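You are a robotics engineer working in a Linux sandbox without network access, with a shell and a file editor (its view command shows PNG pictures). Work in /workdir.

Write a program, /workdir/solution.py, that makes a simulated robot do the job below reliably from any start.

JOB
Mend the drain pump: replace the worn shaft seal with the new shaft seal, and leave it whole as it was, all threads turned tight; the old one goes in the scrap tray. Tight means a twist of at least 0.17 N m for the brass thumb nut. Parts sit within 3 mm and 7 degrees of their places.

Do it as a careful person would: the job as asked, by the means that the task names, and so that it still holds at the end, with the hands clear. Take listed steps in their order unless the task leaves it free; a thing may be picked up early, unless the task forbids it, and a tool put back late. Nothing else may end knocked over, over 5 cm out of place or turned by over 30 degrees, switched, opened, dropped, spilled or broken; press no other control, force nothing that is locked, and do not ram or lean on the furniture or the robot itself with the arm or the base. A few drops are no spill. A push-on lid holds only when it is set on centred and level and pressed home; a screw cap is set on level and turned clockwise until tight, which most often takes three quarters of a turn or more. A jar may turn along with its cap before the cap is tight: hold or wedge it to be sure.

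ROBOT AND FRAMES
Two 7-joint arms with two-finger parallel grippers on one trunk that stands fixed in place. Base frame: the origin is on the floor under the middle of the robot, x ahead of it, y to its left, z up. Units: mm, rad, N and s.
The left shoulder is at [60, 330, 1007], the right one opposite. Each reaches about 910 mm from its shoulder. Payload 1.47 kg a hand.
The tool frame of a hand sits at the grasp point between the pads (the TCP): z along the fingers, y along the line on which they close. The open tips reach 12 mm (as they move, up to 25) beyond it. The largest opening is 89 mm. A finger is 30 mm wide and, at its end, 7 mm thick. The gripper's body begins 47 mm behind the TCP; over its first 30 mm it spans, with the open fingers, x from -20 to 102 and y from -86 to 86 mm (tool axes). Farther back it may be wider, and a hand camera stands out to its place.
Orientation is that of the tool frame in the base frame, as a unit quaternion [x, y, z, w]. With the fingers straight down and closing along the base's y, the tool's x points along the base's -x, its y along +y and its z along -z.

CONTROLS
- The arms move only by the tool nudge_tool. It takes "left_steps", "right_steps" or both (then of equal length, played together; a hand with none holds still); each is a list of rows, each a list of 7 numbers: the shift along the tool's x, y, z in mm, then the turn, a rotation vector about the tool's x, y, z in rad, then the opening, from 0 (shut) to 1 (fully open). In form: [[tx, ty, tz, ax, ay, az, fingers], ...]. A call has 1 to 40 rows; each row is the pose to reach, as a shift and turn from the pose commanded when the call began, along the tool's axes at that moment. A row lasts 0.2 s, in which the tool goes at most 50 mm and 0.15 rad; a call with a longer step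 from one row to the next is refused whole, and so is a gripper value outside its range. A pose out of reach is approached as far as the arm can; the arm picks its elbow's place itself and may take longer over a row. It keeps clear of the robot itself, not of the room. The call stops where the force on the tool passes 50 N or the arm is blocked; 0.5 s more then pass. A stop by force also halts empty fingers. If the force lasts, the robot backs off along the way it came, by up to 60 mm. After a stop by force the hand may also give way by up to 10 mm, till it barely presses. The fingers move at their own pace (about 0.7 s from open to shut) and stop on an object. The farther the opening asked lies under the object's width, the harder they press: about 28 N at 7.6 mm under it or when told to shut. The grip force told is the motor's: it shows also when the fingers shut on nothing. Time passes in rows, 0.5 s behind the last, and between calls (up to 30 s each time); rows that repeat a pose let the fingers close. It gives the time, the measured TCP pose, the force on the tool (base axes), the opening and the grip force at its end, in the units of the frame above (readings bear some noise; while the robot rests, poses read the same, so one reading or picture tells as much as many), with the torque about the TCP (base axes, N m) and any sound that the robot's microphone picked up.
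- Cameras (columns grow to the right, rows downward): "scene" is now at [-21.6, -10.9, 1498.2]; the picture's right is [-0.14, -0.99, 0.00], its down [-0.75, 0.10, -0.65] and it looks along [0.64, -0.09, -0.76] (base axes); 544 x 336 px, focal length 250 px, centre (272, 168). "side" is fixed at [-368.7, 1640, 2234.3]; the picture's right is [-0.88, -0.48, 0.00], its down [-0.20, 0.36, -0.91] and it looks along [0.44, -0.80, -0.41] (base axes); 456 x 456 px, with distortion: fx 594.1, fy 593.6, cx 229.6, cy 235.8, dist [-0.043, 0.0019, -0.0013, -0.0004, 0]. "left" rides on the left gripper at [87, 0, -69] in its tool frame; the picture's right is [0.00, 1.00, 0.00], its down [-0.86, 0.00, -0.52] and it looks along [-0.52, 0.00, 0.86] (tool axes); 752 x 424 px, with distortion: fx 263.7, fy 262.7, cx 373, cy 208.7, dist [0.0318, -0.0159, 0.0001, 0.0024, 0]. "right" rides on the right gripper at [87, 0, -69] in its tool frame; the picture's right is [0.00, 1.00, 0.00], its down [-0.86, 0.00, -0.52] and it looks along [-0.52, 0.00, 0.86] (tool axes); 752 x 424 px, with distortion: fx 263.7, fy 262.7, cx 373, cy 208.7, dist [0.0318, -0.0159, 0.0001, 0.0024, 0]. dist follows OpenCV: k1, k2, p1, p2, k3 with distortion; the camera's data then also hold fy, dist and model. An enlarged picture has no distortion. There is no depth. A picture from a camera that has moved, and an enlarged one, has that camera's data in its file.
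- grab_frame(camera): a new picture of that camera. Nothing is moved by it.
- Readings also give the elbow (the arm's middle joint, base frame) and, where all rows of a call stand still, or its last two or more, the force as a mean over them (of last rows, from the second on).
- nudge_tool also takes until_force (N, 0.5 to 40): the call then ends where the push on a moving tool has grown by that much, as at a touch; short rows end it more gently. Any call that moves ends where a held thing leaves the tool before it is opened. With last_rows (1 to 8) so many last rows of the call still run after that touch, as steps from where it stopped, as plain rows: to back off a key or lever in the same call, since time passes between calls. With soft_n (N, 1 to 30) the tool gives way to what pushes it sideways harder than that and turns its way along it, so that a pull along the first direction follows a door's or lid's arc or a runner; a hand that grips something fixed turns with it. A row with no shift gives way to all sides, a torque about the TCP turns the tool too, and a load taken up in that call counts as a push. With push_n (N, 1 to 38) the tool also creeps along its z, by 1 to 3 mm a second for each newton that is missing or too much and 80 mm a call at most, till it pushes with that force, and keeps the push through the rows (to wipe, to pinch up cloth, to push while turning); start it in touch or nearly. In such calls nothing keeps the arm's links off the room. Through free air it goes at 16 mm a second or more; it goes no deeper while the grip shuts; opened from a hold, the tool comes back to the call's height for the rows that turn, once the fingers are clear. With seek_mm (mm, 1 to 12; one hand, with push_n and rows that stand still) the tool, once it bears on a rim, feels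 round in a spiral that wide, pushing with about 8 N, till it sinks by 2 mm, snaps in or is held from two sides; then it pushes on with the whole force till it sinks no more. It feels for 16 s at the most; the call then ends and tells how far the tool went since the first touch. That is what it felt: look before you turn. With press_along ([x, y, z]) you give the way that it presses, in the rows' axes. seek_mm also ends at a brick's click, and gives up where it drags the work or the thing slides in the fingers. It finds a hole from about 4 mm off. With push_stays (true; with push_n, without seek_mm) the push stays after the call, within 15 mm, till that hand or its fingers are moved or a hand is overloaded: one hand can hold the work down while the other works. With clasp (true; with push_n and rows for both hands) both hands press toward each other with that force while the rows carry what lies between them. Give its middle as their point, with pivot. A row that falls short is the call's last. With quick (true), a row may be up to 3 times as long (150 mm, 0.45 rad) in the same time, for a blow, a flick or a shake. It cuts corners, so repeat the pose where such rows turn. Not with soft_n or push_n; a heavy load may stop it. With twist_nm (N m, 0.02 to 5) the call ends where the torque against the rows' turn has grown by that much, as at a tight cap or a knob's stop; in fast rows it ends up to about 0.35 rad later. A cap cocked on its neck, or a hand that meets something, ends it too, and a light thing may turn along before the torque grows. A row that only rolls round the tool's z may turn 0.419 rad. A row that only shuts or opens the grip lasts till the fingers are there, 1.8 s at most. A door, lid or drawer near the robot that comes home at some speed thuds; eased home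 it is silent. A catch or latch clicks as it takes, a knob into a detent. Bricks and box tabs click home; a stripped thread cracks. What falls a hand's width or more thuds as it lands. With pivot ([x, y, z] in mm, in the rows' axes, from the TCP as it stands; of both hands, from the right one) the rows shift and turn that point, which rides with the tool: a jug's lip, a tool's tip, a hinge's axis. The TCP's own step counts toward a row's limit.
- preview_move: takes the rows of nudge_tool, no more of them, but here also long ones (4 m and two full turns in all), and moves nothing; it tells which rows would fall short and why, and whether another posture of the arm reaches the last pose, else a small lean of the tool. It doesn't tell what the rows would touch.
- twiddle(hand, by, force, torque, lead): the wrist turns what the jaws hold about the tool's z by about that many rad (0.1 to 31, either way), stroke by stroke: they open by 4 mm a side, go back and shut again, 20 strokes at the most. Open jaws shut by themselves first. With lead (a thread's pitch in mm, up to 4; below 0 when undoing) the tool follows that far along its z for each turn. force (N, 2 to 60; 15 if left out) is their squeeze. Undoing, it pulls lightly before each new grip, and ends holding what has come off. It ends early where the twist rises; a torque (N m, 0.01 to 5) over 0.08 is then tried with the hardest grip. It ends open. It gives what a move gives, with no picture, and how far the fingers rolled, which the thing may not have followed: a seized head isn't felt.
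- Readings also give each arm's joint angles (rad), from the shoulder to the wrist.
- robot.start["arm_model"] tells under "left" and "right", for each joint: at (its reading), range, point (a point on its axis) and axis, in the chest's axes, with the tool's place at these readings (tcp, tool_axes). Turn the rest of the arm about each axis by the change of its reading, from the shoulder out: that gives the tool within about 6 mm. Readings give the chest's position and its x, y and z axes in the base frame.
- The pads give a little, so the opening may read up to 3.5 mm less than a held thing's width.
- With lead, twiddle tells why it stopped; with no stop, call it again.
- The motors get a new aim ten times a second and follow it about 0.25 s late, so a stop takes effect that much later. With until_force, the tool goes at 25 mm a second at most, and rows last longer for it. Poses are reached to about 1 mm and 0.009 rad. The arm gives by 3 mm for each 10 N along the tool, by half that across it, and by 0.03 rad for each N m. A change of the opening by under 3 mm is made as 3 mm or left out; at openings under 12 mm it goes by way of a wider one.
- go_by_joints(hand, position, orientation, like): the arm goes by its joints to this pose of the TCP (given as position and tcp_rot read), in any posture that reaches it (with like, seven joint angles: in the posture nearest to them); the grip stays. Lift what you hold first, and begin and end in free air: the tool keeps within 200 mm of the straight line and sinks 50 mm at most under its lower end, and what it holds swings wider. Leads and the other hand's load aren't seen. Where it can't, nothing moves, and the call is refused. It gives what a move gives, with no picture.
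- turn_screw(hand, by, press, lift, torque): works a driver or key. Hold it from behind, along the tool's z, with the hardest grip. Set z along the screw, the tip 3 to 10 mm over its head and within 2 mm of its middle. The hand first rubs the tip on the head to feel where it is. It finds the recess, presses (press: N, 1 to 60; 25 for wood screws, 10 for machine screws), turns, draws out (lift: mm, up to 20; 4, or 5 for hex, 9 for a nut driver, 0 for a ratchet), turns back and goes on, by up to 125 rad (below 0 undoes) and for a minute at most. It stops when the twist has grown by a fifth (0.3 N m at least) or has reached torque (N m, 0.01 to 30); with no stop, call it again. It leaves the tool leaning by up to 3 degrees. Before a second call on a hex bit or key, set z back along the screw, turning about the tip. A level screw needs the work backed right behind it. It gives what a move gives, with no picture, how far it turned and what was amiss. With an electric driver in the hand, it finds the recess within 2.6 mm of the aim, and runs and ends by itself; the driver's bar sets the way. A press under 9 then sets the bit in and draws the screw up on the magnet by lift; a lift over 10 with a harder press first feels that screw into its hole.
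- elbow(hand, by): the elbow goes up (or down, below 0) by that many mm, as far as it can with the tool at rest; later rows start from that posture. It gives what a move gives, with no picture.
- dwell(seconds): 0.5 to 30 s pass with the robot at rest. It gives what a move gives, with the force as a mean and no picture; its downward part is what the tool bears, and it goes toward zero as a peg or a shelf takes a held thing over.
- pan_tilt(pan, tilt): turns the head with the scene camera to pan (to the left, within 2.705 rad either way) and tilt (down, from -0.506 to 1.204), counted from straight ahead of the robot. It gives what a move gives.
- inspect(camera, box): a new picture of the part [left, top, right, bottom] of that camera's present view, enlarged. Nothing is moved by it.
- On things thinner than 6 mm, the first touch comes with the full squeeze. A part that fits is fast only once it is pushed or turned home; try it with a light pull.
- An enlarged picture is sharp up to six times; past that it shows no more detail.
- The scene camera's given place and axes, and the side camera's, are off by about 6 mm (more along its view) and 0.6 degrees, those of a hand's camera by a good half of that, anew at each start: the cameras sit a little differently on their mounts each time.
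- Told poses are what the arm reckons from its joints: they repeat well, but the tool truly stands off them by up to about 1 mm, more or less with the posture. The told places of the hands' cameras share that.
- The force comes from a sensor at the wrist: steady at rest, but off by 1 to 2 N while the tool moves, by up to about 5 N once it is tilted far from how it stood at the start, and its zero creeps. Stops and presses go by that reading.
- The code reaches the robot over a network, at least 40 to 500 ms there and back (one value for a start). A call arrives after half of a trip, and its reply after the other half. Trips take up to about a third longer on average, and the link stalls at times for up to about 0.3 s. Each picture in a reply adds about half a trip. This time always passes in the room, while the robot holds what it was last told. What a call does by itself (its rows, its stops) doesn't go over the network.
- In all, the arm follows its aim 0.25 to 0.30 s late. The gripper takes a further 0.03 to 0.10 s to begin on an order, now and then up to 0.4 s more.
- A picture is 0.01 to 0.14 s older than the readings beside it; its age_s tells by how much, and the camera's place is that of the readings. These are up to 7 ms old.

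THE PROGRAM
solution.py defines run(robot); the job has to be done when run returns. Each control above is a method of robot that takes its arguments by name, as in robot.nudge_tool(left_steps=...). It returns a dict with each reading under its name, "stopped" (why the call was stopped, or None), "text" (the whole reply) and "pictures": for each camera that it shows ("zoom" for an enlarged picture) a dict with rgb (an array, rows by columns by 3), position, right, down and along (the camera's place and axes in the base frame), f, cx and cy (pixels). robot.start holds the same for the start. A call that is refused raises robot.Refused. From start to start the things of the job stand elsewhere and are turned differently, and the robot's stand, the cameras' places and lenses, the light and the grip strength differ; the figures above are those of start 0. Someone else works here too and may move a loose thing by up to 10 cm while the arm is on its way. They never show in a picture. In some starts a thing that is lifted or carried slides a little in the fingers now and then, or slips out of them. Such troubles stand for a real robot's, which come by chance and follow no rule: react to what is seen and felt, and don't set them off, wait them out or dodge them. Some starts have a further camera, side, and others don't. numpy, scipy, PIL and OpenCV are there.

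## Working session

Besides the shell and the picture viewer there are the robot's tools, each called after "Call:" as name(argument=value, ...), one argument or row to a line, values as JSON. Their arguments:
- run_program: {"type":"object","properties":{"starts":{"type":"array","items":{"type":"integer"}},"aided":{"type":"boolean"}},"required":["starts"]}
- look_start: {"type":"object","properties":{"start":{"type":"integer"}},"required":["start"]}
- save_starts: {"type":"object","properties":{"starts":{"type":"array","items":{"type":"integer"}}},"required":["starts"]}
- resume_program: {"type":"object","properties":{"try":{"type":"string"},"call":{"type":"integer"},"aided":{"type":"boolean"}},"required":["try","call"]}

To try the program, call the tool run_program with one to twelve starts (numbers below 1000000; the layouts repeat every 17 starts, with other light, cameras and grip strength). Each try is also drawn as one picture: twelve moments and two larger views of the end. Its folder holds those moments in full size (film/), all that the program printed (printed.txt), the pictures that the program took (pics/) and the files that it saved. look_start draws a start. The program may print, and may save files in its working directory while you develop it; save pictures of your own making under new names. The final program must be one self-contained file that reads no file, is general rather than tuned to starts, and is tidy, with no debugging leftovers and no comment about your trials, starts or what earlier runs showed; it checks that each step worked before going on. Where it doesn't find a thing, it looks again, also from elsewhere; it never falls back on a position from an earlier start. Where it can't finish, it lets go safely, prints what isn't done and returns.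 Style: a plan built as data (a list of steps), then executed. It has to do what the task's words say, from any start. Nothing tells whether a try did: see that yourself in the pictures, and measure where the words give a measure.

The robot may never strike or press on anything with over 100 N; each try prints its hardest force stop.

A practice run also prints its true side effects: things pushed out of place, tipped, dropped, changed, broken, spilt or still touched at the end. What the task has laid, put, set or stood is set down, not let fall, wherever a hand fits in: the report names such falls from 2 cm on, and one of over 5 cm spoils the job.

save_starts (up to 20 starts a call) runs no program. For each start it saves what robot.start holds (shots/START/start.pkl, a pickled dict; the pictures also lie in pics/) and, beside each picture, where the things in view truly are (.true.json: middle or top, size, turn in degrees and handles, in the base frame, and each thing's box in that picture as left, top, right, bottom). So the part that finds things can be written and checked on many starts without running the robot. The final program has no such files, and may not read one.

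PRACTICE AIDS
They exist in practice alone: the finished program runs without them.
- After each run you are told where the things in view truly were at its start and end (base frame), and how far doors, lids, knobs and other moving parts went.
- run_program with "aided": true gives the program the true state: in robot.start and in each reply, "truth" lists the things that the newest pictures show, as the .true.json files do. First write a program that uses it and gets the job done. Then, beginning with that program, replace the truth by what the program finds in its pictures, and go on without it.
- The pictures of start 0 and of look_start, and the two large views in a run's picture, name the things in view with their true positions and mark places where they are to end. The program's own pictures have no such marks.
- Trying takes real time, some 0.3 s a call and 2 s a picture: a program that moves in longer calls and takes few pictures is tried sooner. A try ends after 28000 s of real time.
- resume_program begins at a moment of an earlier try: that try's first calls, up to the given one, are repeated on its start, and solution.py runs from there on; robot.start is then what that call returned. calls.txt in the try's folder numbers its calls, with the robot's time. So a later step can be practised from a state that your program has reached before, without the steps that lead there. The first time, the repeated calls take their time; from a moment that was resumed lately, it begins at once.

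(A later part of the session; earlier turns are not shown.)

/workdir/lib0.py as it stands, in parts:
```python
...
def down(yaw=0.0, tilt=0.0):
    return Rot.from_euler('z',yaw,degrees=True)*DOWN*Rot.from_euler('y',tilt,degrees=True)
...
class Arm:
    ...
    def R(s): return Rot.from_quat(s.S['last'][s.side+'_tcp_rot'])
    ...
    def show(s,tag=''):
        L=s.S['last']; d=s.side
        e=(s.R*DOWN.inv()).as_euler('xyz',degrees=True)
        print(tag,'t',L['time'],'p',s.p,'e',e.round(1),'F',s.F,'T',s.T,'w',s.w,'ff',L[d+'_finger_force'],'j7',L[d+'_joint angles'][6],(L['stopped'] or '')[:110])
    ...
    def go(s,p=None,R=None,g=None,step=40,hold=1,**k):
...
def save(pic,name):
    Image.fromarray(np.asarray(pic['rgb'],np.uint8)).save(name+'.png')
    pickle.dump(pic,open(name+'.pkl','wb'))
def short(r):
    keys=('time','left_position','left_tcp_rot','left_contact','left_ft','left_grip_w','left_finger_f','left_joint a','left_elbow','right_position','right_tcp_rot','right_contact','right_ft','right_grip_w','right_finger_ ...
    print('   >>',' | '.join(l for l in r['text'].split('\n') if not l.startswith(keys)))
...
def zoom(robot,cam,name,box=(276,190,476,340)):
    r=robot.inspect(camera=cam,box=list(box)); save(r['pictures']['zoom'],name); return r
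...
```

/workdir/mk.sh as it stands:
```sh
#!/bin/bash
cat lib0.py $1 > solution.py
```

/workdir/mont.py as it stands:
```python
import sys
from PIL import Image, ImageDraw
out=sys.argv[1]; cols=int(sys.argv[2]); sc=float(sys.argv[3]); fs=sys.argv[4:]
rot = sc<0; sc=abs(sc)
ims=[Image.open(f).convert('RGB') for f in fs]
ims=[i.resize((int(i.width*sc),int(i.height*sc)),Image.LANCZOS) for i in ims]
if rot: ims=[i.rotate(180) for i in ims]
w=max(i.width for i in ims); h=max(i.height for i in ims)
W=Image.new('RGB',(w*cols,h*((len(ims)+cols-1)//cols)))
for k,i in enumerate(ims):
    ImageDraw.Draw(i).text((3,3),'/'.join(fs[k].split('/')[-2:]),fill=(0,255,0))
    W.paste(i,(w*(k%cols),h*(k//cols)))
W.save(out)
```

View /workdir/tmp/a.png

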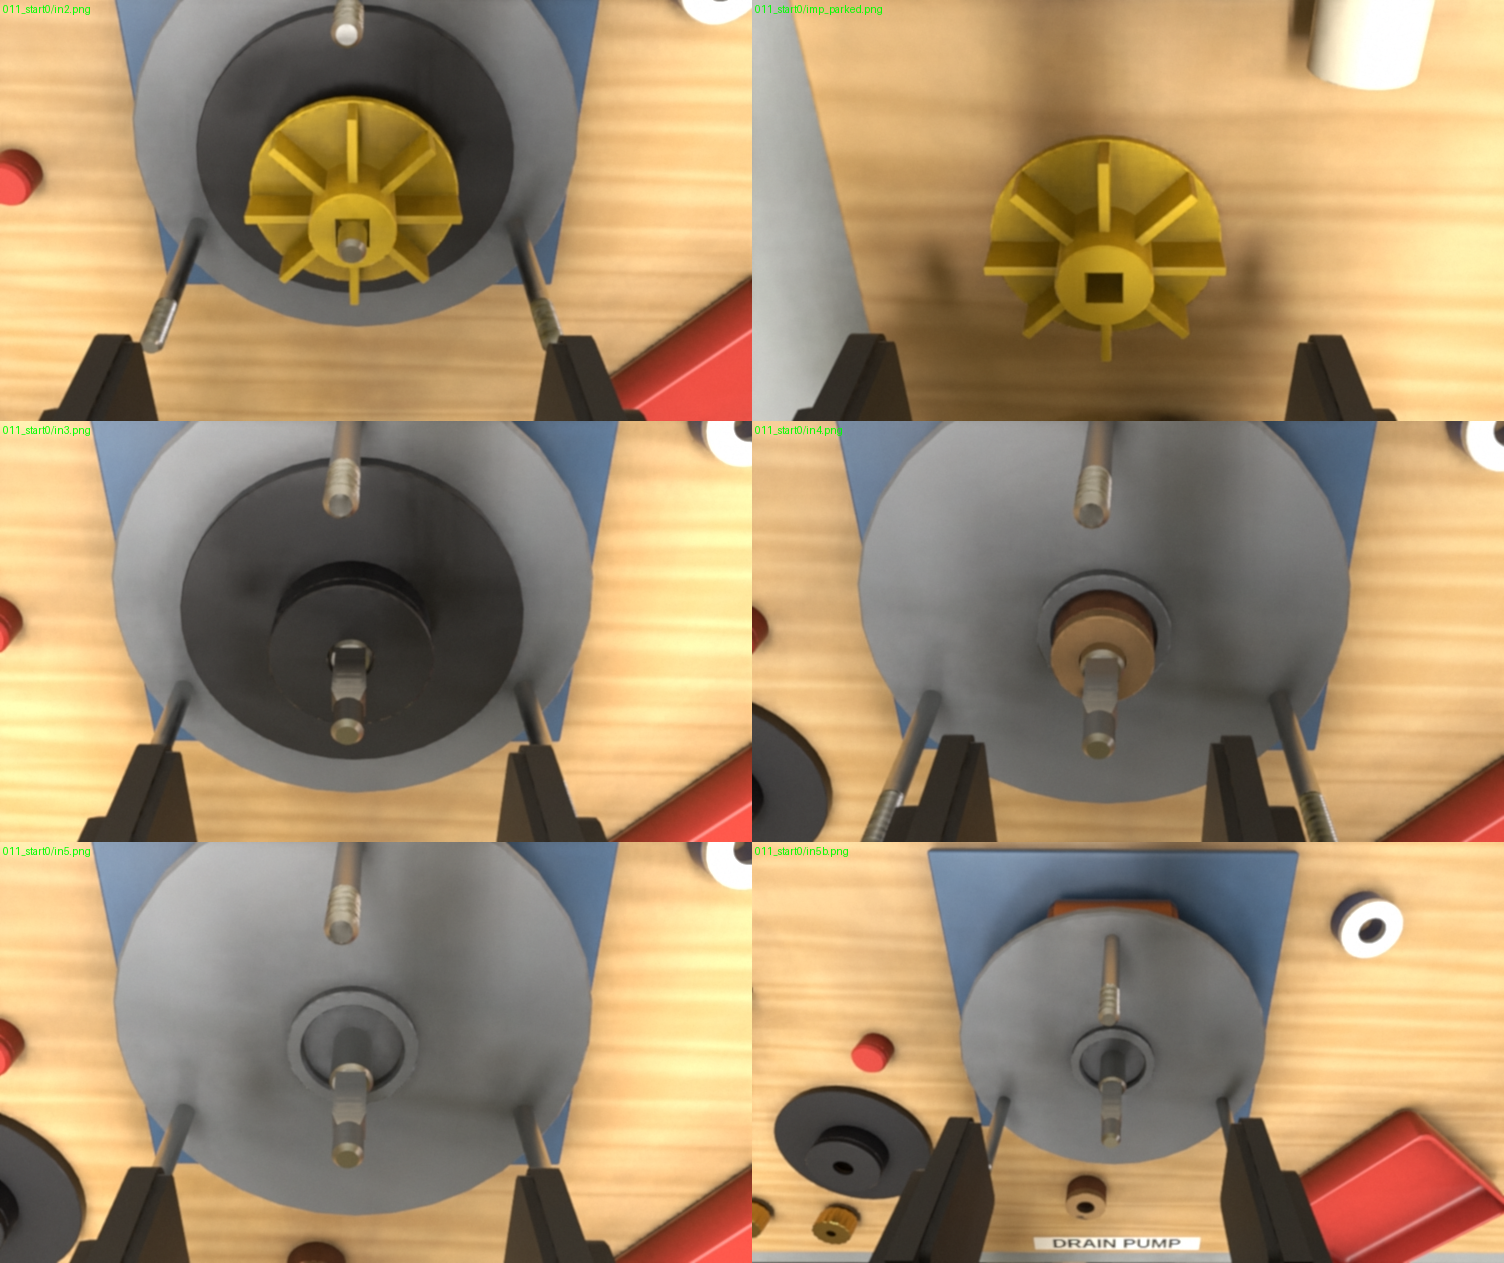

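```bash
cd /workdir; d=runs/011_start0; sed -n 37,41p $d/printed.txt | cut -c1-130; python3 mont.py tmp/a.png 3 0.7 $d/hold_r.png $d/hold_s.png $d/cap_up.png $d/imp_up.png $d/plate_up.png $d/seal_up.png $d/cap_parked.png $d/plate_parked.png $d/seal_parked.png; grep -n "" $d/calls.txt | tail -3
```

```text
touch t 369.3 p [610.4  16.1 817.6] e [ -0.2 -35.1  15. ] F [ 0.6 -0.8  0.7] T [0.07 0.06 0.05] w 3.5 ff 0.1 j7 -1.974 stopped in 
press t 371.0 p [610.4  16.4 817.6] e [ -0.  -35.2  15. ] F [-0.37 -1.5   3.06] T [0.06 0.11 0.06] w 3.5 ff 0.1 j7 -1.969 
press t 372.2 p [610.5  16.9 817.7] e [  0.1 -35.3  14.9] F [-0.93 -1.73  5.41] T [0.09 0.1  0.06] w 3.5 ff 0.1 j7 -1.963 
press t 374.1 p [610.5  18.4 817.7] e [  0.5 -35.3  14.8] F [-1.52 -0.71  7.17] T [0.03 0.1  0.  ] w 4.5 ff 0.0 j7 -1.969 
pull t 375.3 p [665.9  30.5 825.6] e [ -0.2   0.2 179.9] F [ 1.41 -0.88 -4.41] T [ 0.02 -0.17 -0.02] w 25.9 ff 27.7 j7 0.264 
200:200 410.8 s inspect
201:201 412.8 s nudge_tool
202:202 412.9 s grab_frame
```

View /workdir/tmp/a.png

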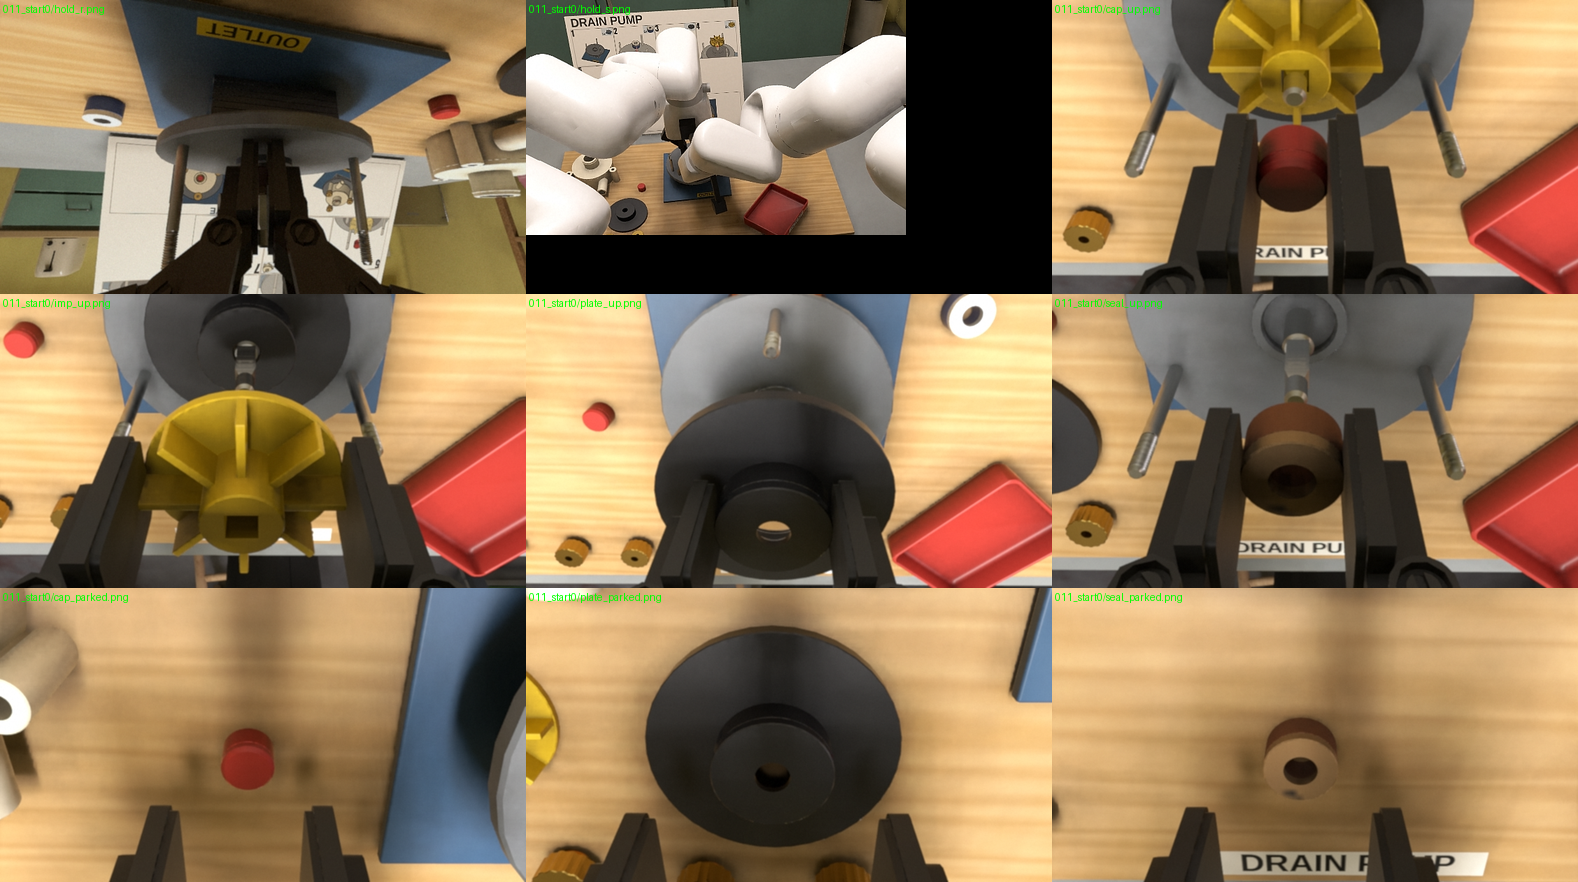

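```bash
cd /workdir; cat > e1.py <<'E'
def get(r,name):
    for t in r['truth']:
        if t['name']==name and 'centre' in t: return t
def run(robot):
    S={'last':robot.start}
    L=Arm(robot,'left',S); R=Arm(robot,'right',S)
    r=robot.start
    P=np.array(get(r,'back plate')['centre'][:2]); N=np.array(get(r,'new shaft seal')['centre'][:2])
    R.go([400,-330,1080])
    L.go([P[0]-40,P[1]+20,1000],down(90),g=1); L.go(R=down(180,25)); r=robot.grab_frame(camera='left'); save(r['pictures']['left'],'over'); pickle.dump(r['truth'],open('over_truth.pkl','wb'))
    q=[P[0]-15,P[1]+5,925]
    for yaw in (90,180,270):
        L.go(q,down(yaw)); r=zoom(robot,'left','cal%d'%yaw,(226,110,526,290)); pickle.dump((L.p,L.R.as_quat()),open('cal%d_pose.pkl'%yaw,'wb'))
    L.go([*P,890],down(180),g=28/88.8); L.go([*P,882]); L.go([*P,872],step=1,until_force=2,hold=0); L.show('touch')
    L.go([*P,950]); L.go([450,330,1000])
    t=get(robot.grab_frame(camera='scene'),'new shaft seal'); print('seal',N,t)
    N=np.array(t['centre'][:2]) if t else N
    v=N-[60,-330]; az=np.degrees(np.arctan2(v[1],v[0])); tilt=15 if np.linalg.norm(v)>690 else 0
    Q=down(az-180,tilt); off=-Q.apply([0,0,25])
    R.go([*(N+off[:2]),950],down(-90),g=0.5); R.go(R=Q)
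    for k in range(3):
        R.go(np.array([*N,800])+off); r=robot.grab_frame(camera='right'); save(r['pictures']['right'],'seal%d'%k)
        t=get(r,'new shaft seal'); print('seal',t)
        if t is None: break
        if np.linalg.norm(t['centre'][:2]-N)>3: N=np.array(t['centre'][:2]); R.go(np.array([*N,800])+off)
        R.go(np.array([*N,745+tilt/5])+off,step=20); R.go(g=0,hold=1); R.show('grip')
        if R.w<20: R.go(g=0.5); continue
        zoom(robot,'right','held%d_0'%k)
        for j,d in enumerate(([0,0,40],[-60,-20,50],[-100,-60,80],[-30,0,70],[0,0,10])):
            R.go(np.array([*N,745+tilt/5])+off+d); r=robot.grab_frame(camera='right') if j in(2,4) else S['last']
            t=get(r,'new shaft seal')
            if j in(2,4) or R.w<20 or S['last']['stopped']: print('   carry',j,R.w,t and (R.R.inv().apply(t['centre']-R.p),t['tilt'],t['yaw']),S['last']['stopped']); 
            if R.w<20: short(S['last']); break
        if R.w>=20:
            zoom(robot,'right','held%d_1'%k)
            R.go(np.array([*N,742])+off,step=1.5,until_force=2,hold=0); R.show('down')
        R.go(g=0.5,hold=0)
E
./mk.sh e1.py
```

```text
(no output)
```

Call:
run_program(
  starts=[1,2,3,4,5,6,7,8,9,10,11,12],
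  aided=true,
)

```text
start 1: the program ran to its end; ended at 86 s after 65 calls; force stops 0; side effects: none; picture: runs/012_start1/film.png
truly, at the start (base frame, mm): new shaft seal middle [612.0, 18.0, 748.0], turned 170.0 degrees; back plate middle [715.0, 130.0, 798.0], turned -90.0 degrees; pump cover middle [711.0, 130.0, 824.0], turned -90.0 degrees; brass thumb nut middle [770.0, 130.0, 840.0], turned -90.0 degrees; brass thumb nut middle [692.0, 180.0, 840.0], turned -90.0 degrees; brass thumb nut middle [692.0, 80.0, 840.0], turned -90.0 degrees; scrap tray top [760.0, -115.0, 744.0], turned -90.0 degrees; scrap tray middle [760.0, -115.0, 752.0], turned -90.0 degrees
truly, at the end (base frame, mm): new shaft seal middle [603.0, 14.0, 748.0], turned 167.0 degrees; impeller middle [715.0, 130.0, 818.0], turned -90.0 degrees; pump cover middle [711.0, 130.0, 824.0], turned -90.0 degrees; impeller cap middle [715.0, 130.0, 835.0], turned -90.0 degrees; brass thumb nut middle [770.0, 130.0, 840.0], turned -90.0 degrees; brass thumb nut middle [692.0, 180.0, 840.0], turned -90.0 degrees; brass thumb nut middle [692.0, 80.0, 840.0], turned -85.0 degrees; scrap tray top [760.0, -115.0, 744.0], turned -90.0 degrees; pump kit board middle [670.0, 130.0, 735.0], turned -90.0 degrees; pump motor middle [715.0, 130.0, 792.0], turned -90.0 degrees; scrap tray middle [760.0, -115.0, 752.0], turned -90.0 degrees; leaflet middle [1004.0, 89.0, 863.0], turned -90.0 degrees
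touch t 26.9 p [714.7 129.4 878.9] e [   0.1   -0.2 -179.9] F [ 0.1 -0.6  0.6] T [0.09 0.02 0.  ] w 27.7 ff 0.2 j7 0.08 stopped in row 6 (left hand): the force on the tool changed by as much as was asked; the commanded pose now li
seal [612.  18.] {'name': 'new shaft seal', 'centre': [612.0, 18.0, 748.0], 'size': [26.0, 26.0, 16.0], 'yaw': 170.0, 'tilt': 0, 'foot_top_z': [740.0, 756.0]}
seal {'name': 'new shaft seal', 'centre': [612.0, 18.0, 748.0], 'size': [26.0, 26.0, 16.0], 'yaw': 170.0, 'tilt': 0, 'foot_top_z': [740.0, 756.0]}
grip t 42.5 p [615.2  20.3 778.2] e [  -0.1    2.6 -147.7] F [-1.64 -0.69 10.48] T [ 0.62 -0.97  0.05] w 25.1 ff 28.1 j7 -0.215 
   carry 2 25.1 (array([-5.46,  0.48, 29.99]), 3, 170.0) None
   carry 4 25.1 (array([-4.85, -0.46, 30.23]), 2, 170.0) None
down t 51.9 p [611.4  18.5 781. ] e [   0.     0.9 -147.7] F [ 0.2 -0.3  0.7] T [0.06 0.01 0.  ] w 25.1 ff 27.6 j7 -0.215 stopped in row 1 (right hand): the force on the tool changed by as much as was asked; the commanded pose now l
seal {'name': 'new shaft seal', 'centre': [607.0, 16.0, 748.0], 'size': [26.0, 26.0, 16.0], 'yaw': 168.0, 'tilt': 0, 'foot_top_z': [740.0, 756.0]}
grip t 58.9 p [610.3  17.7 778.1] e [  -0.1    2.6 -147.7] F [-1.35 -0.82 10.16] T [ 0.6  -0.88  0.06] w 25.1 ff 27.7 j7 -0.22 
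   carry 2 25.1 (array([-5.2 ,  0.11, 29.09]), 3, 168.0) None
   carry 4 25.1 (array([-5.32, -0.04, 30.11]), 2, 168.0) None
down t 67.8 p [607.9  15.8 781.4] e [  -0.1    1.  -147.6] F [0.9 0.7 0.7] T [-0.07  0.04  0.  ] w 25.1 ff 27.7 j7 -0.222 stopped in row 1 (right hand): the force on the tool changed by as much as was asked; the commanded pose now l
seal {'name': 'new shaft seal', 'centre': [604.0, 13.0, 748.0], 'size': [26.0, 26.0, 16.0], 'yaw': 168.0, 'tilt': 0, 'foot_top_z': [740.0, 756.0]}
grip t 74.7 p [604.7  13.7 773.5] e [  -0.2    1.6 -147.7] F [-2.63 -1.55  5.77] T [ 0.46 -0.67  0.02] w 25.1 ff 28.4 j7 -0.223 
   carry 2 25.1 (array([-2.37,  0.32, 25.  ]), 2, 168.0) None
   carry 4 25.1 (array([-1.84,  0.41, 25.3 ]), 2, 168.0) None
down t 84.6 p [603.4  13.3 778.5] e [  -0.1    0.  -147.6] F [-3.4 -1.3  0.1] T [ 0.1  -0.27  0.1 ] w 25.1 ff 28.2 j7 -0.223 stopped in row 3 (right hand): the force on the tool changed by as much as was asked; the commanded pose now l

start 2: the program ran to its end; ended at 80 s after 63 calls; force stops 0; side effects: none; picture: runs/012_start2/film.png
truly, at the start (base frame, mm): new shaft seal middle [577.0, -270.0, 748.0], turned -101.0 degrees; back plate middle [665.0, -20.0, 798.0], turned -90.0 degrees; pump cover middle [660.0, -20.0, 824.0], turned -90.0 degrees; brass thumb nut middle [720.0, -20.0, 840.0], turned -90.0 degrees; brass thumb nut middle [642.0, 30.0, 840.0], turned -90.0 degrees; brass thumb nut middle [642.0, -70.0, 840.0], turned -90.0 degrees; scrap tray top [710.0, -265.0, 744.0], turned -90.0 degrees; pump kit board middle [620.0, -20.0, 735.0], turned -90.0 degrees; pump motor middle [665.0, -20.0, 792.0], turned -90.0 degrees
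truly, at the end (base frame, mm): new shaft seal middle [578.0, -270.0, 748.0], turned -100.0 degrees; impeller middle [665.0, -20.0, 818.0], turned -90.0 degrees; pump cover middle [660.0, -20.0, 824.0], turned -90.0 degrees; impeller cap middle [665.0, -20.0, 835.0], turned -90.0 degrees; brass thumb nut middle [720.0, -20.0, 840.0], turned -90.0 degrees; brass thumb nut middle [642.0, 30.0, 840.0], turned -90.0 degrees; brass thumb nut middle [642.0, -70.0, 840.0], turned -90.0 degrees; scrap tray top [710.0, -265.0, 744.0], turned -90.0 degrees; scrap tray middle [710.0, -265.0, 752.0], turned -90.0 degrees; pump kit board middle [620.0, -20.0, 735.0], turned -90.0 degrees; pump motor middle [665.0, -20.0, 792.0], turned -90.0 degrees; leaflet middle [946.0, -24.0, 863.0], turned -99.0 degrees
touch t 24.5 p [664.9 -20.  878.7] e [  -0.1    0.  -180. ] F [-0.2 -0.2  0.3] T [0.04 0.   0.  ] w 28.1 ff 0.0 j7 0.429 stopped in row 5 (left hand): the force on the tool changed by as much as was asked; the commanded pose now li
seal [ 577. -270.] {'name': 'new shaft seal', 'centre': [577.0, -270.0, 748.0], 'size': [26.0, 26.0, 16.0], 'yaw': -101.0, 'tilt': 0, 'foot_top_z': [740.0, 756.0]}
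seal {'name': 'new shaft seal', 'centre': [577.0, -270.0, 748.0], 'size': [26.0, 26.0, 16.0], 'yaw': -101.0, 'tilt': 0, 'foot_top_z': [740.0, 756.0]}
grip t 40.2 p [ 576.7 -269.9  770.2] e [  -0.    -0.1 -173.3] F [ 0.11 -0.38  0.01] T [0.07 0.01 0.  ] w 25.2 ff 28.3 j7 0.417 
   carry 2 25.2 (array([ 0.42, -0.66, 22.2 ]), 0, -100.0) None
   carry 4 25.2 (array([ 0.43, -0.25, 22.1 ]), 0, -100.0) None
down t 49.8 p [ 577.6 -269.6  770.2] e [  -0.    -0.1 -173.3] F [-0.3 -0.2 -0.3] T [ 0.03 -0.05  0.  ] w 25.2 ff 27.7 j7 0.428 stopped in row 9 (right hand): the force on the tool changed by as much as was asked; the commanded pose now l
seal {'name': 'new shaft seal', 'centre': [578.0, -270.0, 748.0], 'size': [26.0, 26.0, 16.0], 'yaw': -100.0, 'tilt': 0, 'foot_top_z': [740.0, 756.0]}
grip t 55.3 p [ 576.2 -270.2  769.7] e [   0.     0.  -173.3] F [ 0.09 -0.16 -0.16] T [-0.01  0.01  0.01] w 25.2 ff 28.8 j7 0.433 
   carry 2 25.2 (array([ 2.34,  0.17, 22.  ]), 0, -100.0) None
   carry 4 25.2 (array([ 1.7,  0.1, 21.4]), 0, -100.0) None
down t 64.6 p [ 576.4 -270.3  769.9] e [  -0.    -0.1 -173.3] F [0.  0.1 0.2] T [-0.02 -0.02  0.  ] w 25.2 ff 28.2 j7 0.45 stopped in row 9 (right hand): the force on the tool changed by as much as was asked; the commanded pose now l
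seal {'name': 'new shaft seal', 'centre': [578.0, -270.0, 748.0], 'size': [26.0, 26.0, 16.0], 'yaw': -100.0, 'tilt': 0, 'foot_top_z': [740.0, 756.0]}
grip t 69.8 p [ 576.5 -269.9  770. ] e [  -0.    -0.1 -173.3] F [ 0.25 -0.1   0.04] T [0.02 0.03 0.  ] w 25.2 ff 27.9 j7 0.452 
   carry 2 25.2 (array([ 2.38, -0.23, 21.3 ]), 0, -100.0) None
   carry 4 25.2 (array([ 1.48, -0.23, 21.6 ]), 0, -100.0) None
down t 79.4 p [ 576.7 -270.1  769.9] e [  -0.    -0.1 -173.3] F [0.5 0.1 0.3] T [0.   0.06 0.01] w 25.2 ff 27.7 j7 0.469 stopped in row 9 (right hand): the force on the tool changed by as much as was asked; the commanded pose now l

start 3: the program ran to its end; ended at 49 s after 33 calls; force stops 0; side effects: none; picture: runs/012_start3/film.png
truly, at the start (base frame, mm): new shaft seal middle [471.0, 67.0, 748.0], turned 169.0 degrees; back plate middle [615.0, 180.0, 798.0], turned -90.0 degrees; pump cover middle [611.0, 180.0, 824.0], turned -90.0 degrees; brass thumb nut middle [670.0, 180.0, 840.0], turned -90.0 degrees; brass thumb nut middle [592.0, 230.0, 840.0], turned -90.0 degrees; brass thumb nut middle [592.0, 130.0, 840.0], turned -90.0 degrees; scrap tray top [597.0, -23.0, 744.0], turned 10.0 degrees; scrap tray middle [597.0, -23.0, 752.0], turned 10.0 degrees; pump motor middle [615.0, 180.0, 792.0], turned -90.0 degrees; pump kit board middle [570.0, 180.0, 735.0], turned -90.0 degrees
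truly, at the end (base frame, mm): new shaft seal middle [471.0, 67.0, 748.0], turned 169.0 degrees; back plate middle [615.0, 180.0, 798.0], turned -90.0 degrees; pump cover middle [611.0, 180.0, 824.0], turned -90.0 degrees; impeller cap middle [615.0, 180.0, 835.0], turned -90.0 degrees; brass thumb nut middle [670.0, 180.0, 840.0], turned -90.0 degrees; brass thumb nut middle [592.0, 230.0, 840.0], turned -90.0 degrees; brass thumb nut middle [592.0, 130.0, 840.0], turned -90.0 degrees; scrap tray top [597.0, -23.0, 744.0], turned 10.0 degrees; scrap tray middle [597.0, -23.0, 752.0], turned 10.0 degrees; pump kit board middle [570.0, 180.0, 735.0], turned -90.0 degrees; pump motor middle [615.0, 180.0, 792.0], turned -90.0 degrees
touch t 23.0 p [499.5 319.2 894.4] e [ 24.7   3.  -51.6] F [ 0.2  0.  -0.1] T [-0.01  0.02  0.01] w 28.1 ff 0.0 j7 1.489 
seal [471.  67.] {'name': 'new shaft seal', 'centre': [471.0, 67.0, 748.0], 'size': [26.0, 26.0, 16.0], 'yaw': 169.0, 'tilt': 0, 'foot_top_z': [740.0, 756.0]}
seal {'name': 'new shaft seal', 'centre': [471.0, 67.0, 748.0], 'size': [26.0, 26.0, 16.0], 'yaw': 169.0, 'tilt': 0, 'foot_top_z': [740.0, 756.0]}
grip t 34.7 p [ 436.6 -128.   833.8] e [ -0.1  -0.  -46.8] F [-0.24  0.19 -0.03] T [-0.02 -0.02  0.  ] w 0.0 ff 20.1 j7 -1.81 
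seal {'name': 'new shaft seal', 'centre': [471.0, 67.0, 748.0], 'size': [26.0, 26.0, 16.0], 'yaw': 169.0, 'tilt': 0, 'foot_top_z': [740.0, 756.0]}
grip t 40.8 p [ 436.2 -127.6  834.1] e [ -0.1  -0.  -46.7] F [-0.01 -0.11 -0.21] T [0.01 0.   0.  ] w 0.0 ff 22.8 j7 -1.81 
seal {'name': 'new shaft seal', 'centre': [471.0, 67.0, 748.0], 'size': [26.0, 26.0, 16.0], 'yaw': 169.0, 'tilt': 0, 'foot_top_z': [740.0, 756.0]}
grip t 47.0 p [ 436.3 -127.3  833.9] e [ -0.1  -0.  -46.7] F [-0.17 -0.07  0.2 ] T [ 0.01 -0.02  0.  ] w 0.0 ff 15.5 j7 -1.808

start 4: the program ran to its end; ended at 92 s after 63 calls; force stops 0; side effects: none; picture: runs/012_start4/film.png
truly, at the start (base frame, mm): new shaft seal middle [456.0, -100.0, 748.0], turned -143.0 degrees; back plate middle [615.0, 130.0, 798.0], turned -90.0 degrees; pump cover middle [611.0, 130.0, 824.0], turned -90.0 degrees; brass thumb nut middle [670.0, 130.0, 840.0], turned -90.0 degrees; brass thumb nut middle [592.0, 180.0, 840.0], turned -90.0 degrees; brass thumb nut middle [592.0, 80.0, 840.0], turned -90.0 degrees; scrap tray top [591.0, -61.0, 744.0], turned 125.0 degrees; scrap tray middle [591.0, -61.0, 752.0], turned 125.0 degrees; pump motor middle [615.0, 130.0, 792.0], turned -90.0 degrees; pump kit board middle [570.0, 130.0, 735.0], turned -90.0 degrees
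truly, at the end (base frame, mm): new shaft seal middle [456.0, -99.0, 748.0], turned -142.0 degrees; back plate middle [615.0, 130.0, 798.0], turned -90.0 degrees; impeller middle [615.0, 130.0, 818.0], turned -90.0 degrees; pump cover middle [611.0, 130.0, 824.0], turned -90.0 degrees; impeller cap middle [615.0, 130.0, 835.0], turned -90.0 degrees; brass thumb nut middle [670.0, 130.0, 840.0], turned -90.0 degrees; brass thumb nut middle [592.0, 180.0, 840.0], turned -90.0 degrees; brass thumb nut middle [592.0, 80.0, 840.0], turned -90.0 degrees; scrap tray top [591.0, -61.0, 744.0], turned 125.0 degrees; scrap tray middle [591.0, -61.0, 752.0], turned 125.0 degrees; pump kit board middle [570.0, 130.0, 735.0], turned -90.0 degrees; pump motor middle [615.0, 130.0, 792.0], turned -90.0 degrees
touch t 28.0 p [615.4 129.3 878.6] e [   0.     0.  -179.9] F [-0.2  0.1  0.3] T [0.   0.02 0.01] w 28.0 ff 0.1 j7 0.159 stopped in row 6 (left hand): the force on the tool changed by as much as was asked; the commanded pose now li
seal [ 456. -100.] {'name': 'new shaft seal', 'centre': [456.0, -100.0, 748.0], 'size': [26.0, 26.0, 16.0], 'yaw': -143.0, 'tilt': 0, 'foot_top_z': [740.0, 756.0]}
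seal {'name': 'new shaft seal', 'centre': [456.0, -100.0, 748.0], 'size': [26.0, 26.0, 16.0], 'yaw': -143.0, 'tilt': 0, 'foot_top_z': [740.0, 756.0]}
grip t 43.8 p [456.  -99.9 769.8] e [  -0.1    0.1 -149.9] F [0.23 0.1  0.06] T [0.02 0.07 0.  ] w 25.5 ff 28.0 j7 -0.152 
   carry 2 25.5 (array([ 0.36, -0.08, 21.3 ]), 0, -143.0) None
   carry 4 25.5 (array([ 0.17,  0.04, 21.6 ]), 0, -143.0) None
down t 55.2 p [ 456.2 -100.   769.7] e [  -0.1    0.1 -149.9] F [0.2 0.  0.2] T [ 0.    0.02 -0.01] w 25.5 ff 28.0 j7 -0.159 stopped in row 9 (right hand): the force on the tool changed by as much as was asked; the commanded pose now l
seal {'name': 'new shaft seal', 'centre': [456.0, -100.0, 748.0], 'size': [26.0, 26.0, 16.0], 'yaw': -143.0, 'tilt': 0, 'foot_top_z': [740.0, 756.0]}
grip t 61.3 p [ 455.9 -100.3  770.4] e [  -0.1    0.1 -149.9] F [0.12 0.25 0.21] T [-0.03  0.02 -0.01] w 25.5 ff 27.6 j7 -0.15 
   carry 2 25.5 (array([ 0.24,  0.32, 22.2 ]), 0, -143.0) None
   carry 4 25.5 (array([ 0.55,  0.38, 22.5 ]), 0, -143.0) None
down t 72.8 p [ 456.3 -100.1  770.4] e [  -0.1    0.1 -149.9] F [0.1 0.1 0.3] T [-0.02  0.03  0.  ] w 25.5 ff 27.8 j7 -0.164 stopped in row 9 (right hand): the force on the tool changed by as much as was asked; the commanded pose now l
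seal {'name': 'new shaft seal', 'centre': [456.0, -100.0, 748.0], 'size': [26.0, 26.0, 16.0], 'yaw': -143.0, 'tilt': 0, 'foot_top_z': [740.0, 756.0]}
grip t 79.1 p [ 455.  -100.   770.3] e [  -0.1    0.1 -149.9] F [-0.01  0.02 -0.03] T [0.   0.02 0.  ] w 25.5 ff 27.6 j7 -0.155 
   carry 2 25.5 (array([ 0.16,  0.27, 22.3 ]), 0, -143.0) None
   carry 4 25.5 (array([ 1.04, -0.26, 21.6 ]), 0, -142.0) None
down t 90.5 p [455.5 -99.6 770. ] e [  -0.1    0.1 -149.9] F [ 0.6  0.2 -0.4] T [-0.02  0.08  0.  ] w 25.5 ff 27.9 j7 -0.168 stopped in row 9 (right hand): the force on the tool changed by as much as was asked; the commanded pose now l

start 5: the program ran to its end; ended at 84 s after 63 calls; force stops 0; side effects: none; picture: runs/012_start5/film.png
truly, at the start (base frame, mm): new shaft seal middle [475.0, -71.0, 748.0], turned -133.0 degrees; back plate middle [665.0, 130.0, 798.0], turned -90.0 degrees; pump cover middle [661.0, 130.0, 824.0], turned -90.0 degrees; brass thumb nut middle [720.0, 130.0, 840.0], turned -90.0 degrees; brass thumb nut middle [642.0, 180.0, 840.0], turned -90.0 degrees; brass thumb nut middle [642.0, 80.0, 840.0], turned -90.0 degrees; scrap tray top [646.0, -65.0, 744.0], turned -74.0 degrees; pump kit board middle [620.0, 130.0, 735.0], turned -90.0 degrees; pump motor middle [665.0, 130.0, 792.0], turned -90.0 degrees; scrap tray middle [646.0, -65.0, 752.0], turned -74.0 degrees
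truly, at the end (base frame, mm): new shaft seal middle [475.0, -71.0, 748.0], turned -133.0 degrees; impeller middle [665.0, 130.0, 818.0], turned -90.0 degrees; pump cover middle [661.0, 130.0, 824.0], turned -90.0 degrees; impeller cap middle [665.0, 130.0, 835.0], turned -90.0 degrees; brass thumb nut middle [720.0, 130.0, 840.0], turned -90.0 degrees; brass thumb nut middle [642.0, 180.0, 840.0], turned -90.0 degrees; brass thumb nut middle [642.0, 80.0, 840.0], turned -90.0 degrees; scrap tray top [646.0, -65.0, 744.0], turned -74.0 degrees; scrap tray middle [646.0, -65.0, 752.0], turned -74.0 degrees; pump kit board middle [620.0, 130.0, 735.0], turned -90.0 degrees; pump motor middle [665.0, 130.0, 792.0], turned -90.0 degrees
touch t 25.8 p [664.7 129.3 879.4] e [   0.1   -0.2 -179.8] F [-0.6 -0.4  0.4] T [ 0.06 -0.03  0.  ] w 28.1 ff 0.1 j7 0.019 stopped in row 5 (left hand): the force on the tool changed by as much as was asked; the commanded pose now li
seal [475. -71.] {'name': 'new shaft seal', 'centre': [475.0, -71.0, 748.0], 'size': [26.0, 26.0, 16.0], 'yaw': -133.0, 'tilt': 0, 'foot_top_z': [740.0, 756.0]}
seal {'name': 'new shaft seal', 'centre': [475.0, -71.0, 748.0], 'size': [26.0, 26.0, 16.0], 'yaw': -133.0, 'tilt': 0, 'foot_top_z': [740.0, 756.0]}
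grip t 40.5 p [475.4 -71.4 770. ] e [  -0.1    0.  -148. ] F [ 0.09 -0.15 -0.01] T [0.03 0.   0.01] w 25.2 ff 28.3 j7 -0.194 
   carry 2 25.2 (array([-0.46,  0.46, 21.7 ]), 0, -133.0) None
   carry 4 25.2 (array([-0.15,  0.07, 22.2 ]), 0, -133.0) None
down t 50.9 p [475.3 -71.3 769.9] e [  -0.1    0.  -148. ] F [-0.2 -0.2  0.6] T [0.02 0.   0.  ] w 25.2 ff 27.9 j7 -0.208 stopped in row 9 (right hand): the force on the tool changed by as much as was asked; the commanded pose now l
seal {'name': 'new shaft seal', 'centre': [475.0, -71.0, 748.0], 'size': [26.0, 26.0, 16.0], 'yaw': -133.0, 'tilt': 0, 'foot_top_z': [740.0, 756.0]}
grip t 56.4 p [474.7 -71.  769.8] e [  -0.1   -0.1 -148. ] F [-0.06 -0.28  0.28] T [0.04 0.   0.01] w 25.2 ff 27.8 j7 -0.197 
   carry 2 25.2 (array([ 0.61,  0.07, 22.1 ]), 0, -133.0) None
   carry 4 25.2 (array([-0.08, -0.91, 21.2 ]), 0, -133.0) None
down t 66.5 p [474.8 -69.9 769.9] e [   0.1   -0.  -148. ] F [ 0.2 -0.2  0.2] T [0.02 0.03 0.01] w 25.2 ff 27.8 j7 -0.204 stopped in row 9 (right hand): the force on the tool changed by as much as was asked; the commanded pose now l
seal {'name': 'new shaft seal', 'centre': [475.0, -70.0, 748.0], 'size': [26.0, 26.0, 16.0], 'yaw': -133.0, 'tilt': 0, 'foot_top_z': [740.0, 756.0]}
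grip t 72.2 p [475.3 -71.6 770.1] e [   0.1   -0.  -148. ] F [ 0.46 -0.11  0.28] T [0.01 0.07 0.01] w 25.2 ff 27.9 j7 -0.197 
   carry 2 25.2 (array([ 0.63,  0.11, 22.1 ]), 0, -133.0) None
   carry 4 25.2 (array([ 1.03, -0.35, 21.9 ]), 0, -133.0) None
down t 82.4 p [475.  -71.1 770. ] e [   0.1   -0.  -148. ] F [ 0.3 -0.4  0.5] T [0.05 0.02 0.01] w 25.2 ff 27.8 j7 -0.213 stopped in row 9 (right hand): the force on the tool changed by as much as was asked; the commanded pose now l

start 6: the program ran to its end; ended at 89 s after 54 calls; force stops 0; side effects: none; picture: runs/012_start6/film.png
truly, at the start (base frame, mm): new shaft seal middle [430.0, -271.0, 748.0], turned -57.0 degrees; back plate middle [615.0, -20.0, 798.0], turned -90.0 degrees; pump cover middle [610.0, -20.0, 824.0], turned -90.0 degrees; brass thumb nut middle [670.0, -20.0, 840.0], turned -90.0 degrees; brass thumb nut middle [592.0, 30.0, 840.0], turned -90.0 degrees; brass thumb nut middle [592.0, -70.0, 840.0], turned -90.0 degrees; scrap tray top [555.0, -178.0, 744.0], turned -90.0 degrees; scrap tray middle [555.0, -178.0, 752.0], turned -90.0 degrees; pump kit board middle [570.0, -20.0, 735.0], turned -90.0 degrees; pump motor middle [615.0, -20.0, 792.0], turned -90.0 degrees
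truly, at the end (base frame, mm): new shaft seal middle [484.0, -270.0, 748.0], turned -58.0 degrees; impeller middle [615.0, -20.0, 818.0], turned -90.0 degrees; pump cover middle [610.0, -20.0, 824.0], turned -90.0 degrees; impeller cap middle [615.0, -20.0, 835.0], turned -90.0 degrees; brass thumb nut middle [670.0, -20.0, 840.0], turned -90.0 degrees; brass thumb nut middle [592.0, 30.0, 840.0], turned -90.0 degrees; brass thumb nut middle [592.0, -70.0, 840.0], turned -90.0 degrees; scrap tray top [555.0, -178.0, 744.0], turned -90.0 degrees; scrap tray middle [555.0, -178.0, 752.0], turned -90.0 degrees; pump kit board middle [570.0, -20.0, 735.0], turned -90.0 degrees; pump motor middle [615.0, -20.0, 792.0], turned -90.0 degrees
touch t 28.4 p [614.8 -20.5 879.1] e [ -0.2  -0.  179.9] F [-0.3  0.2 -0.1] T [ 0.   -0.01 -0.01] w 28.0 ff 0.1 j7 0.393 stopped in row 5 (left hand): the force on the tool changed by as much as was asked; the commanded pose now li
seal [ 430. -271.] {'name': 'new shaft seal', 'centre': [430.0, -271.0, 748.0], 'size': [26.0, 26.0, 16.0], 'yaw': -57.0, 'tilt': 0, 'foot_top_z': [740.0, 756.0]}
seal {'name': 'new shaft seal', 'centre': [430.0, -271.0, 748.0], 'size': [26.0, 26.0, 16.0], 'yaw': -57.0, 'tilt': 0, 'foot_top_z': [740.0, 756.0]}
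grip t 46.4 p [ 429.1 -271.5  770.3] e [  -0.    -0.2 -170.9] F [-0.2  -0.16  0.06] T [ 0.01 -0.02  0.01] w 0.0 ff 22.9 j7 -0.072 
seal {'name': 'new shaft seal', 'centre': [485.0, -270.0, 748.0], 'size': [26.0, 26.0, 16.0], 'yaw': -58.0, 'tilt': 0, 'foot_top_z': [740.0, 756.0]}
grip t 55.1 p [ 484.7 -271.   770.4] e [  -0.1   -0.1 -170.9] F [-0.1  -0.57  1.24] T [ 0.01 -0.03  0.01] w 25.5 ff 27.4 j7 -0.171 
   carry 2 25.5 (array([ 0.25, -0.33, 21.9 ]), 0, -58.0) None
   carry 4 25.5 (array([-0.39, -0.13, 22.3 ]), 0, -58.0) None
down t 67.9 p [ 484.4 -270.5  770.3] e [  -0.1   -0.2 -170.9] F [-0.4 -0.2  0.1] T [ 0.01 -0.05  0.  ] w 25.5 ff 27.7 j7 -0.164 stopped in row 9 (right hand): the force on the tool changed by as much as was asked; the commanded pose now l
seal {'name': 'new shaft seal', 'centre': [484.0, -270.0, 748.0], 'size': [26.0, 26.0, 16.0], 'yaw': -58.0, 'tilt': 0, 'foot_top_z': [740.0, 756.0]}
grip t 74.8 p [ 485.4 -270.4  770.2] e [  -0.1   -0.2 -170.9] F [-0.17 -0.18 -0.07] T [ 0.05 -0.03  0.01] w 25.5 ff 27.6 j7 -0.161 
   carry 2 25.5 (array([-1.08,  0.37, 21.6 ]), 0, -58.0) None
   carry 4 25.5 (array([-1.41, -0.39, 21.9 ]), 0, -58.0) None
down t 87.2 p [ 485.8 -269.6  770.1] e [  -0.1   -0.2 -170.8] F [-0.2 -0.1  0.3] T [ 0.02 -0.01  0.01] w 25.5 ff 27.7 j7 -0.154 stopped in row 9 (right hand): the force on the tool changed by as much as was asked; the commanded pose now l

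start 7: the program ran to its end; ended at 92 s after 63 calls; force stops 0; side effects: none; picture: runs/012_start7/film.png
truly, at the start (base frame, mm): new shaft seal middle [546.0, -116.0, 748.0], turned -10.0 degrees; back plate middle [715.0, 130.0, 798.0], turned -90.0 degrees; pump cover middle [711.0, 130.0, 824.0], turned -90.0 degrees; brass thumb nut middle [770.0, 130.0, 840.0], turned -90.0 degrees; brass thumb nut middle [692.0, 180.0, 840.0], turned -90.0 degrees; brass thumb nut middle [692.0, 80.0, 840.0], turned -90.0 degrees; scrap tray top [667.0, -80.0, 744.0], turned -103.0 degrees; scrap tray middle [667.0, -80.0, 752.0], turned -103.0 degrees
truly, at the end (base frame, mm): new shaft seal middle [547.0, -117.0, 748.0], turned -11.0 degrees; impeller middle [715.0, 130.0, 818.0], turned -90.0 degrees; pump cover middle [711.0, 130.0, 824.0], turned -90.0 degrees; impeller cap middle [715.0, 130.0, 835.0], turned -90.0 degrees; brass thumb nut middle [770.0, 130.0, 840.0], turned -90.0 degrees; brass thumb nut middle [692.0, 180.0, 840.0], turned -90.0 degrees; brass thumb nut middle [692.0, 80.0, 840.0], turned -90.0 degrees; scrap tray top [667.0, -80.0, 744.0], turned -103.0 degrees; scrap tray middle [667.0, -80.0, 752.0], turned -103.0 degrees; pump kit board middle [670.0, 130.0, 735.0], turned -90.0 degrees; pump motor middle [715.0, 130.0, 792.0], turned -90.0 degrees
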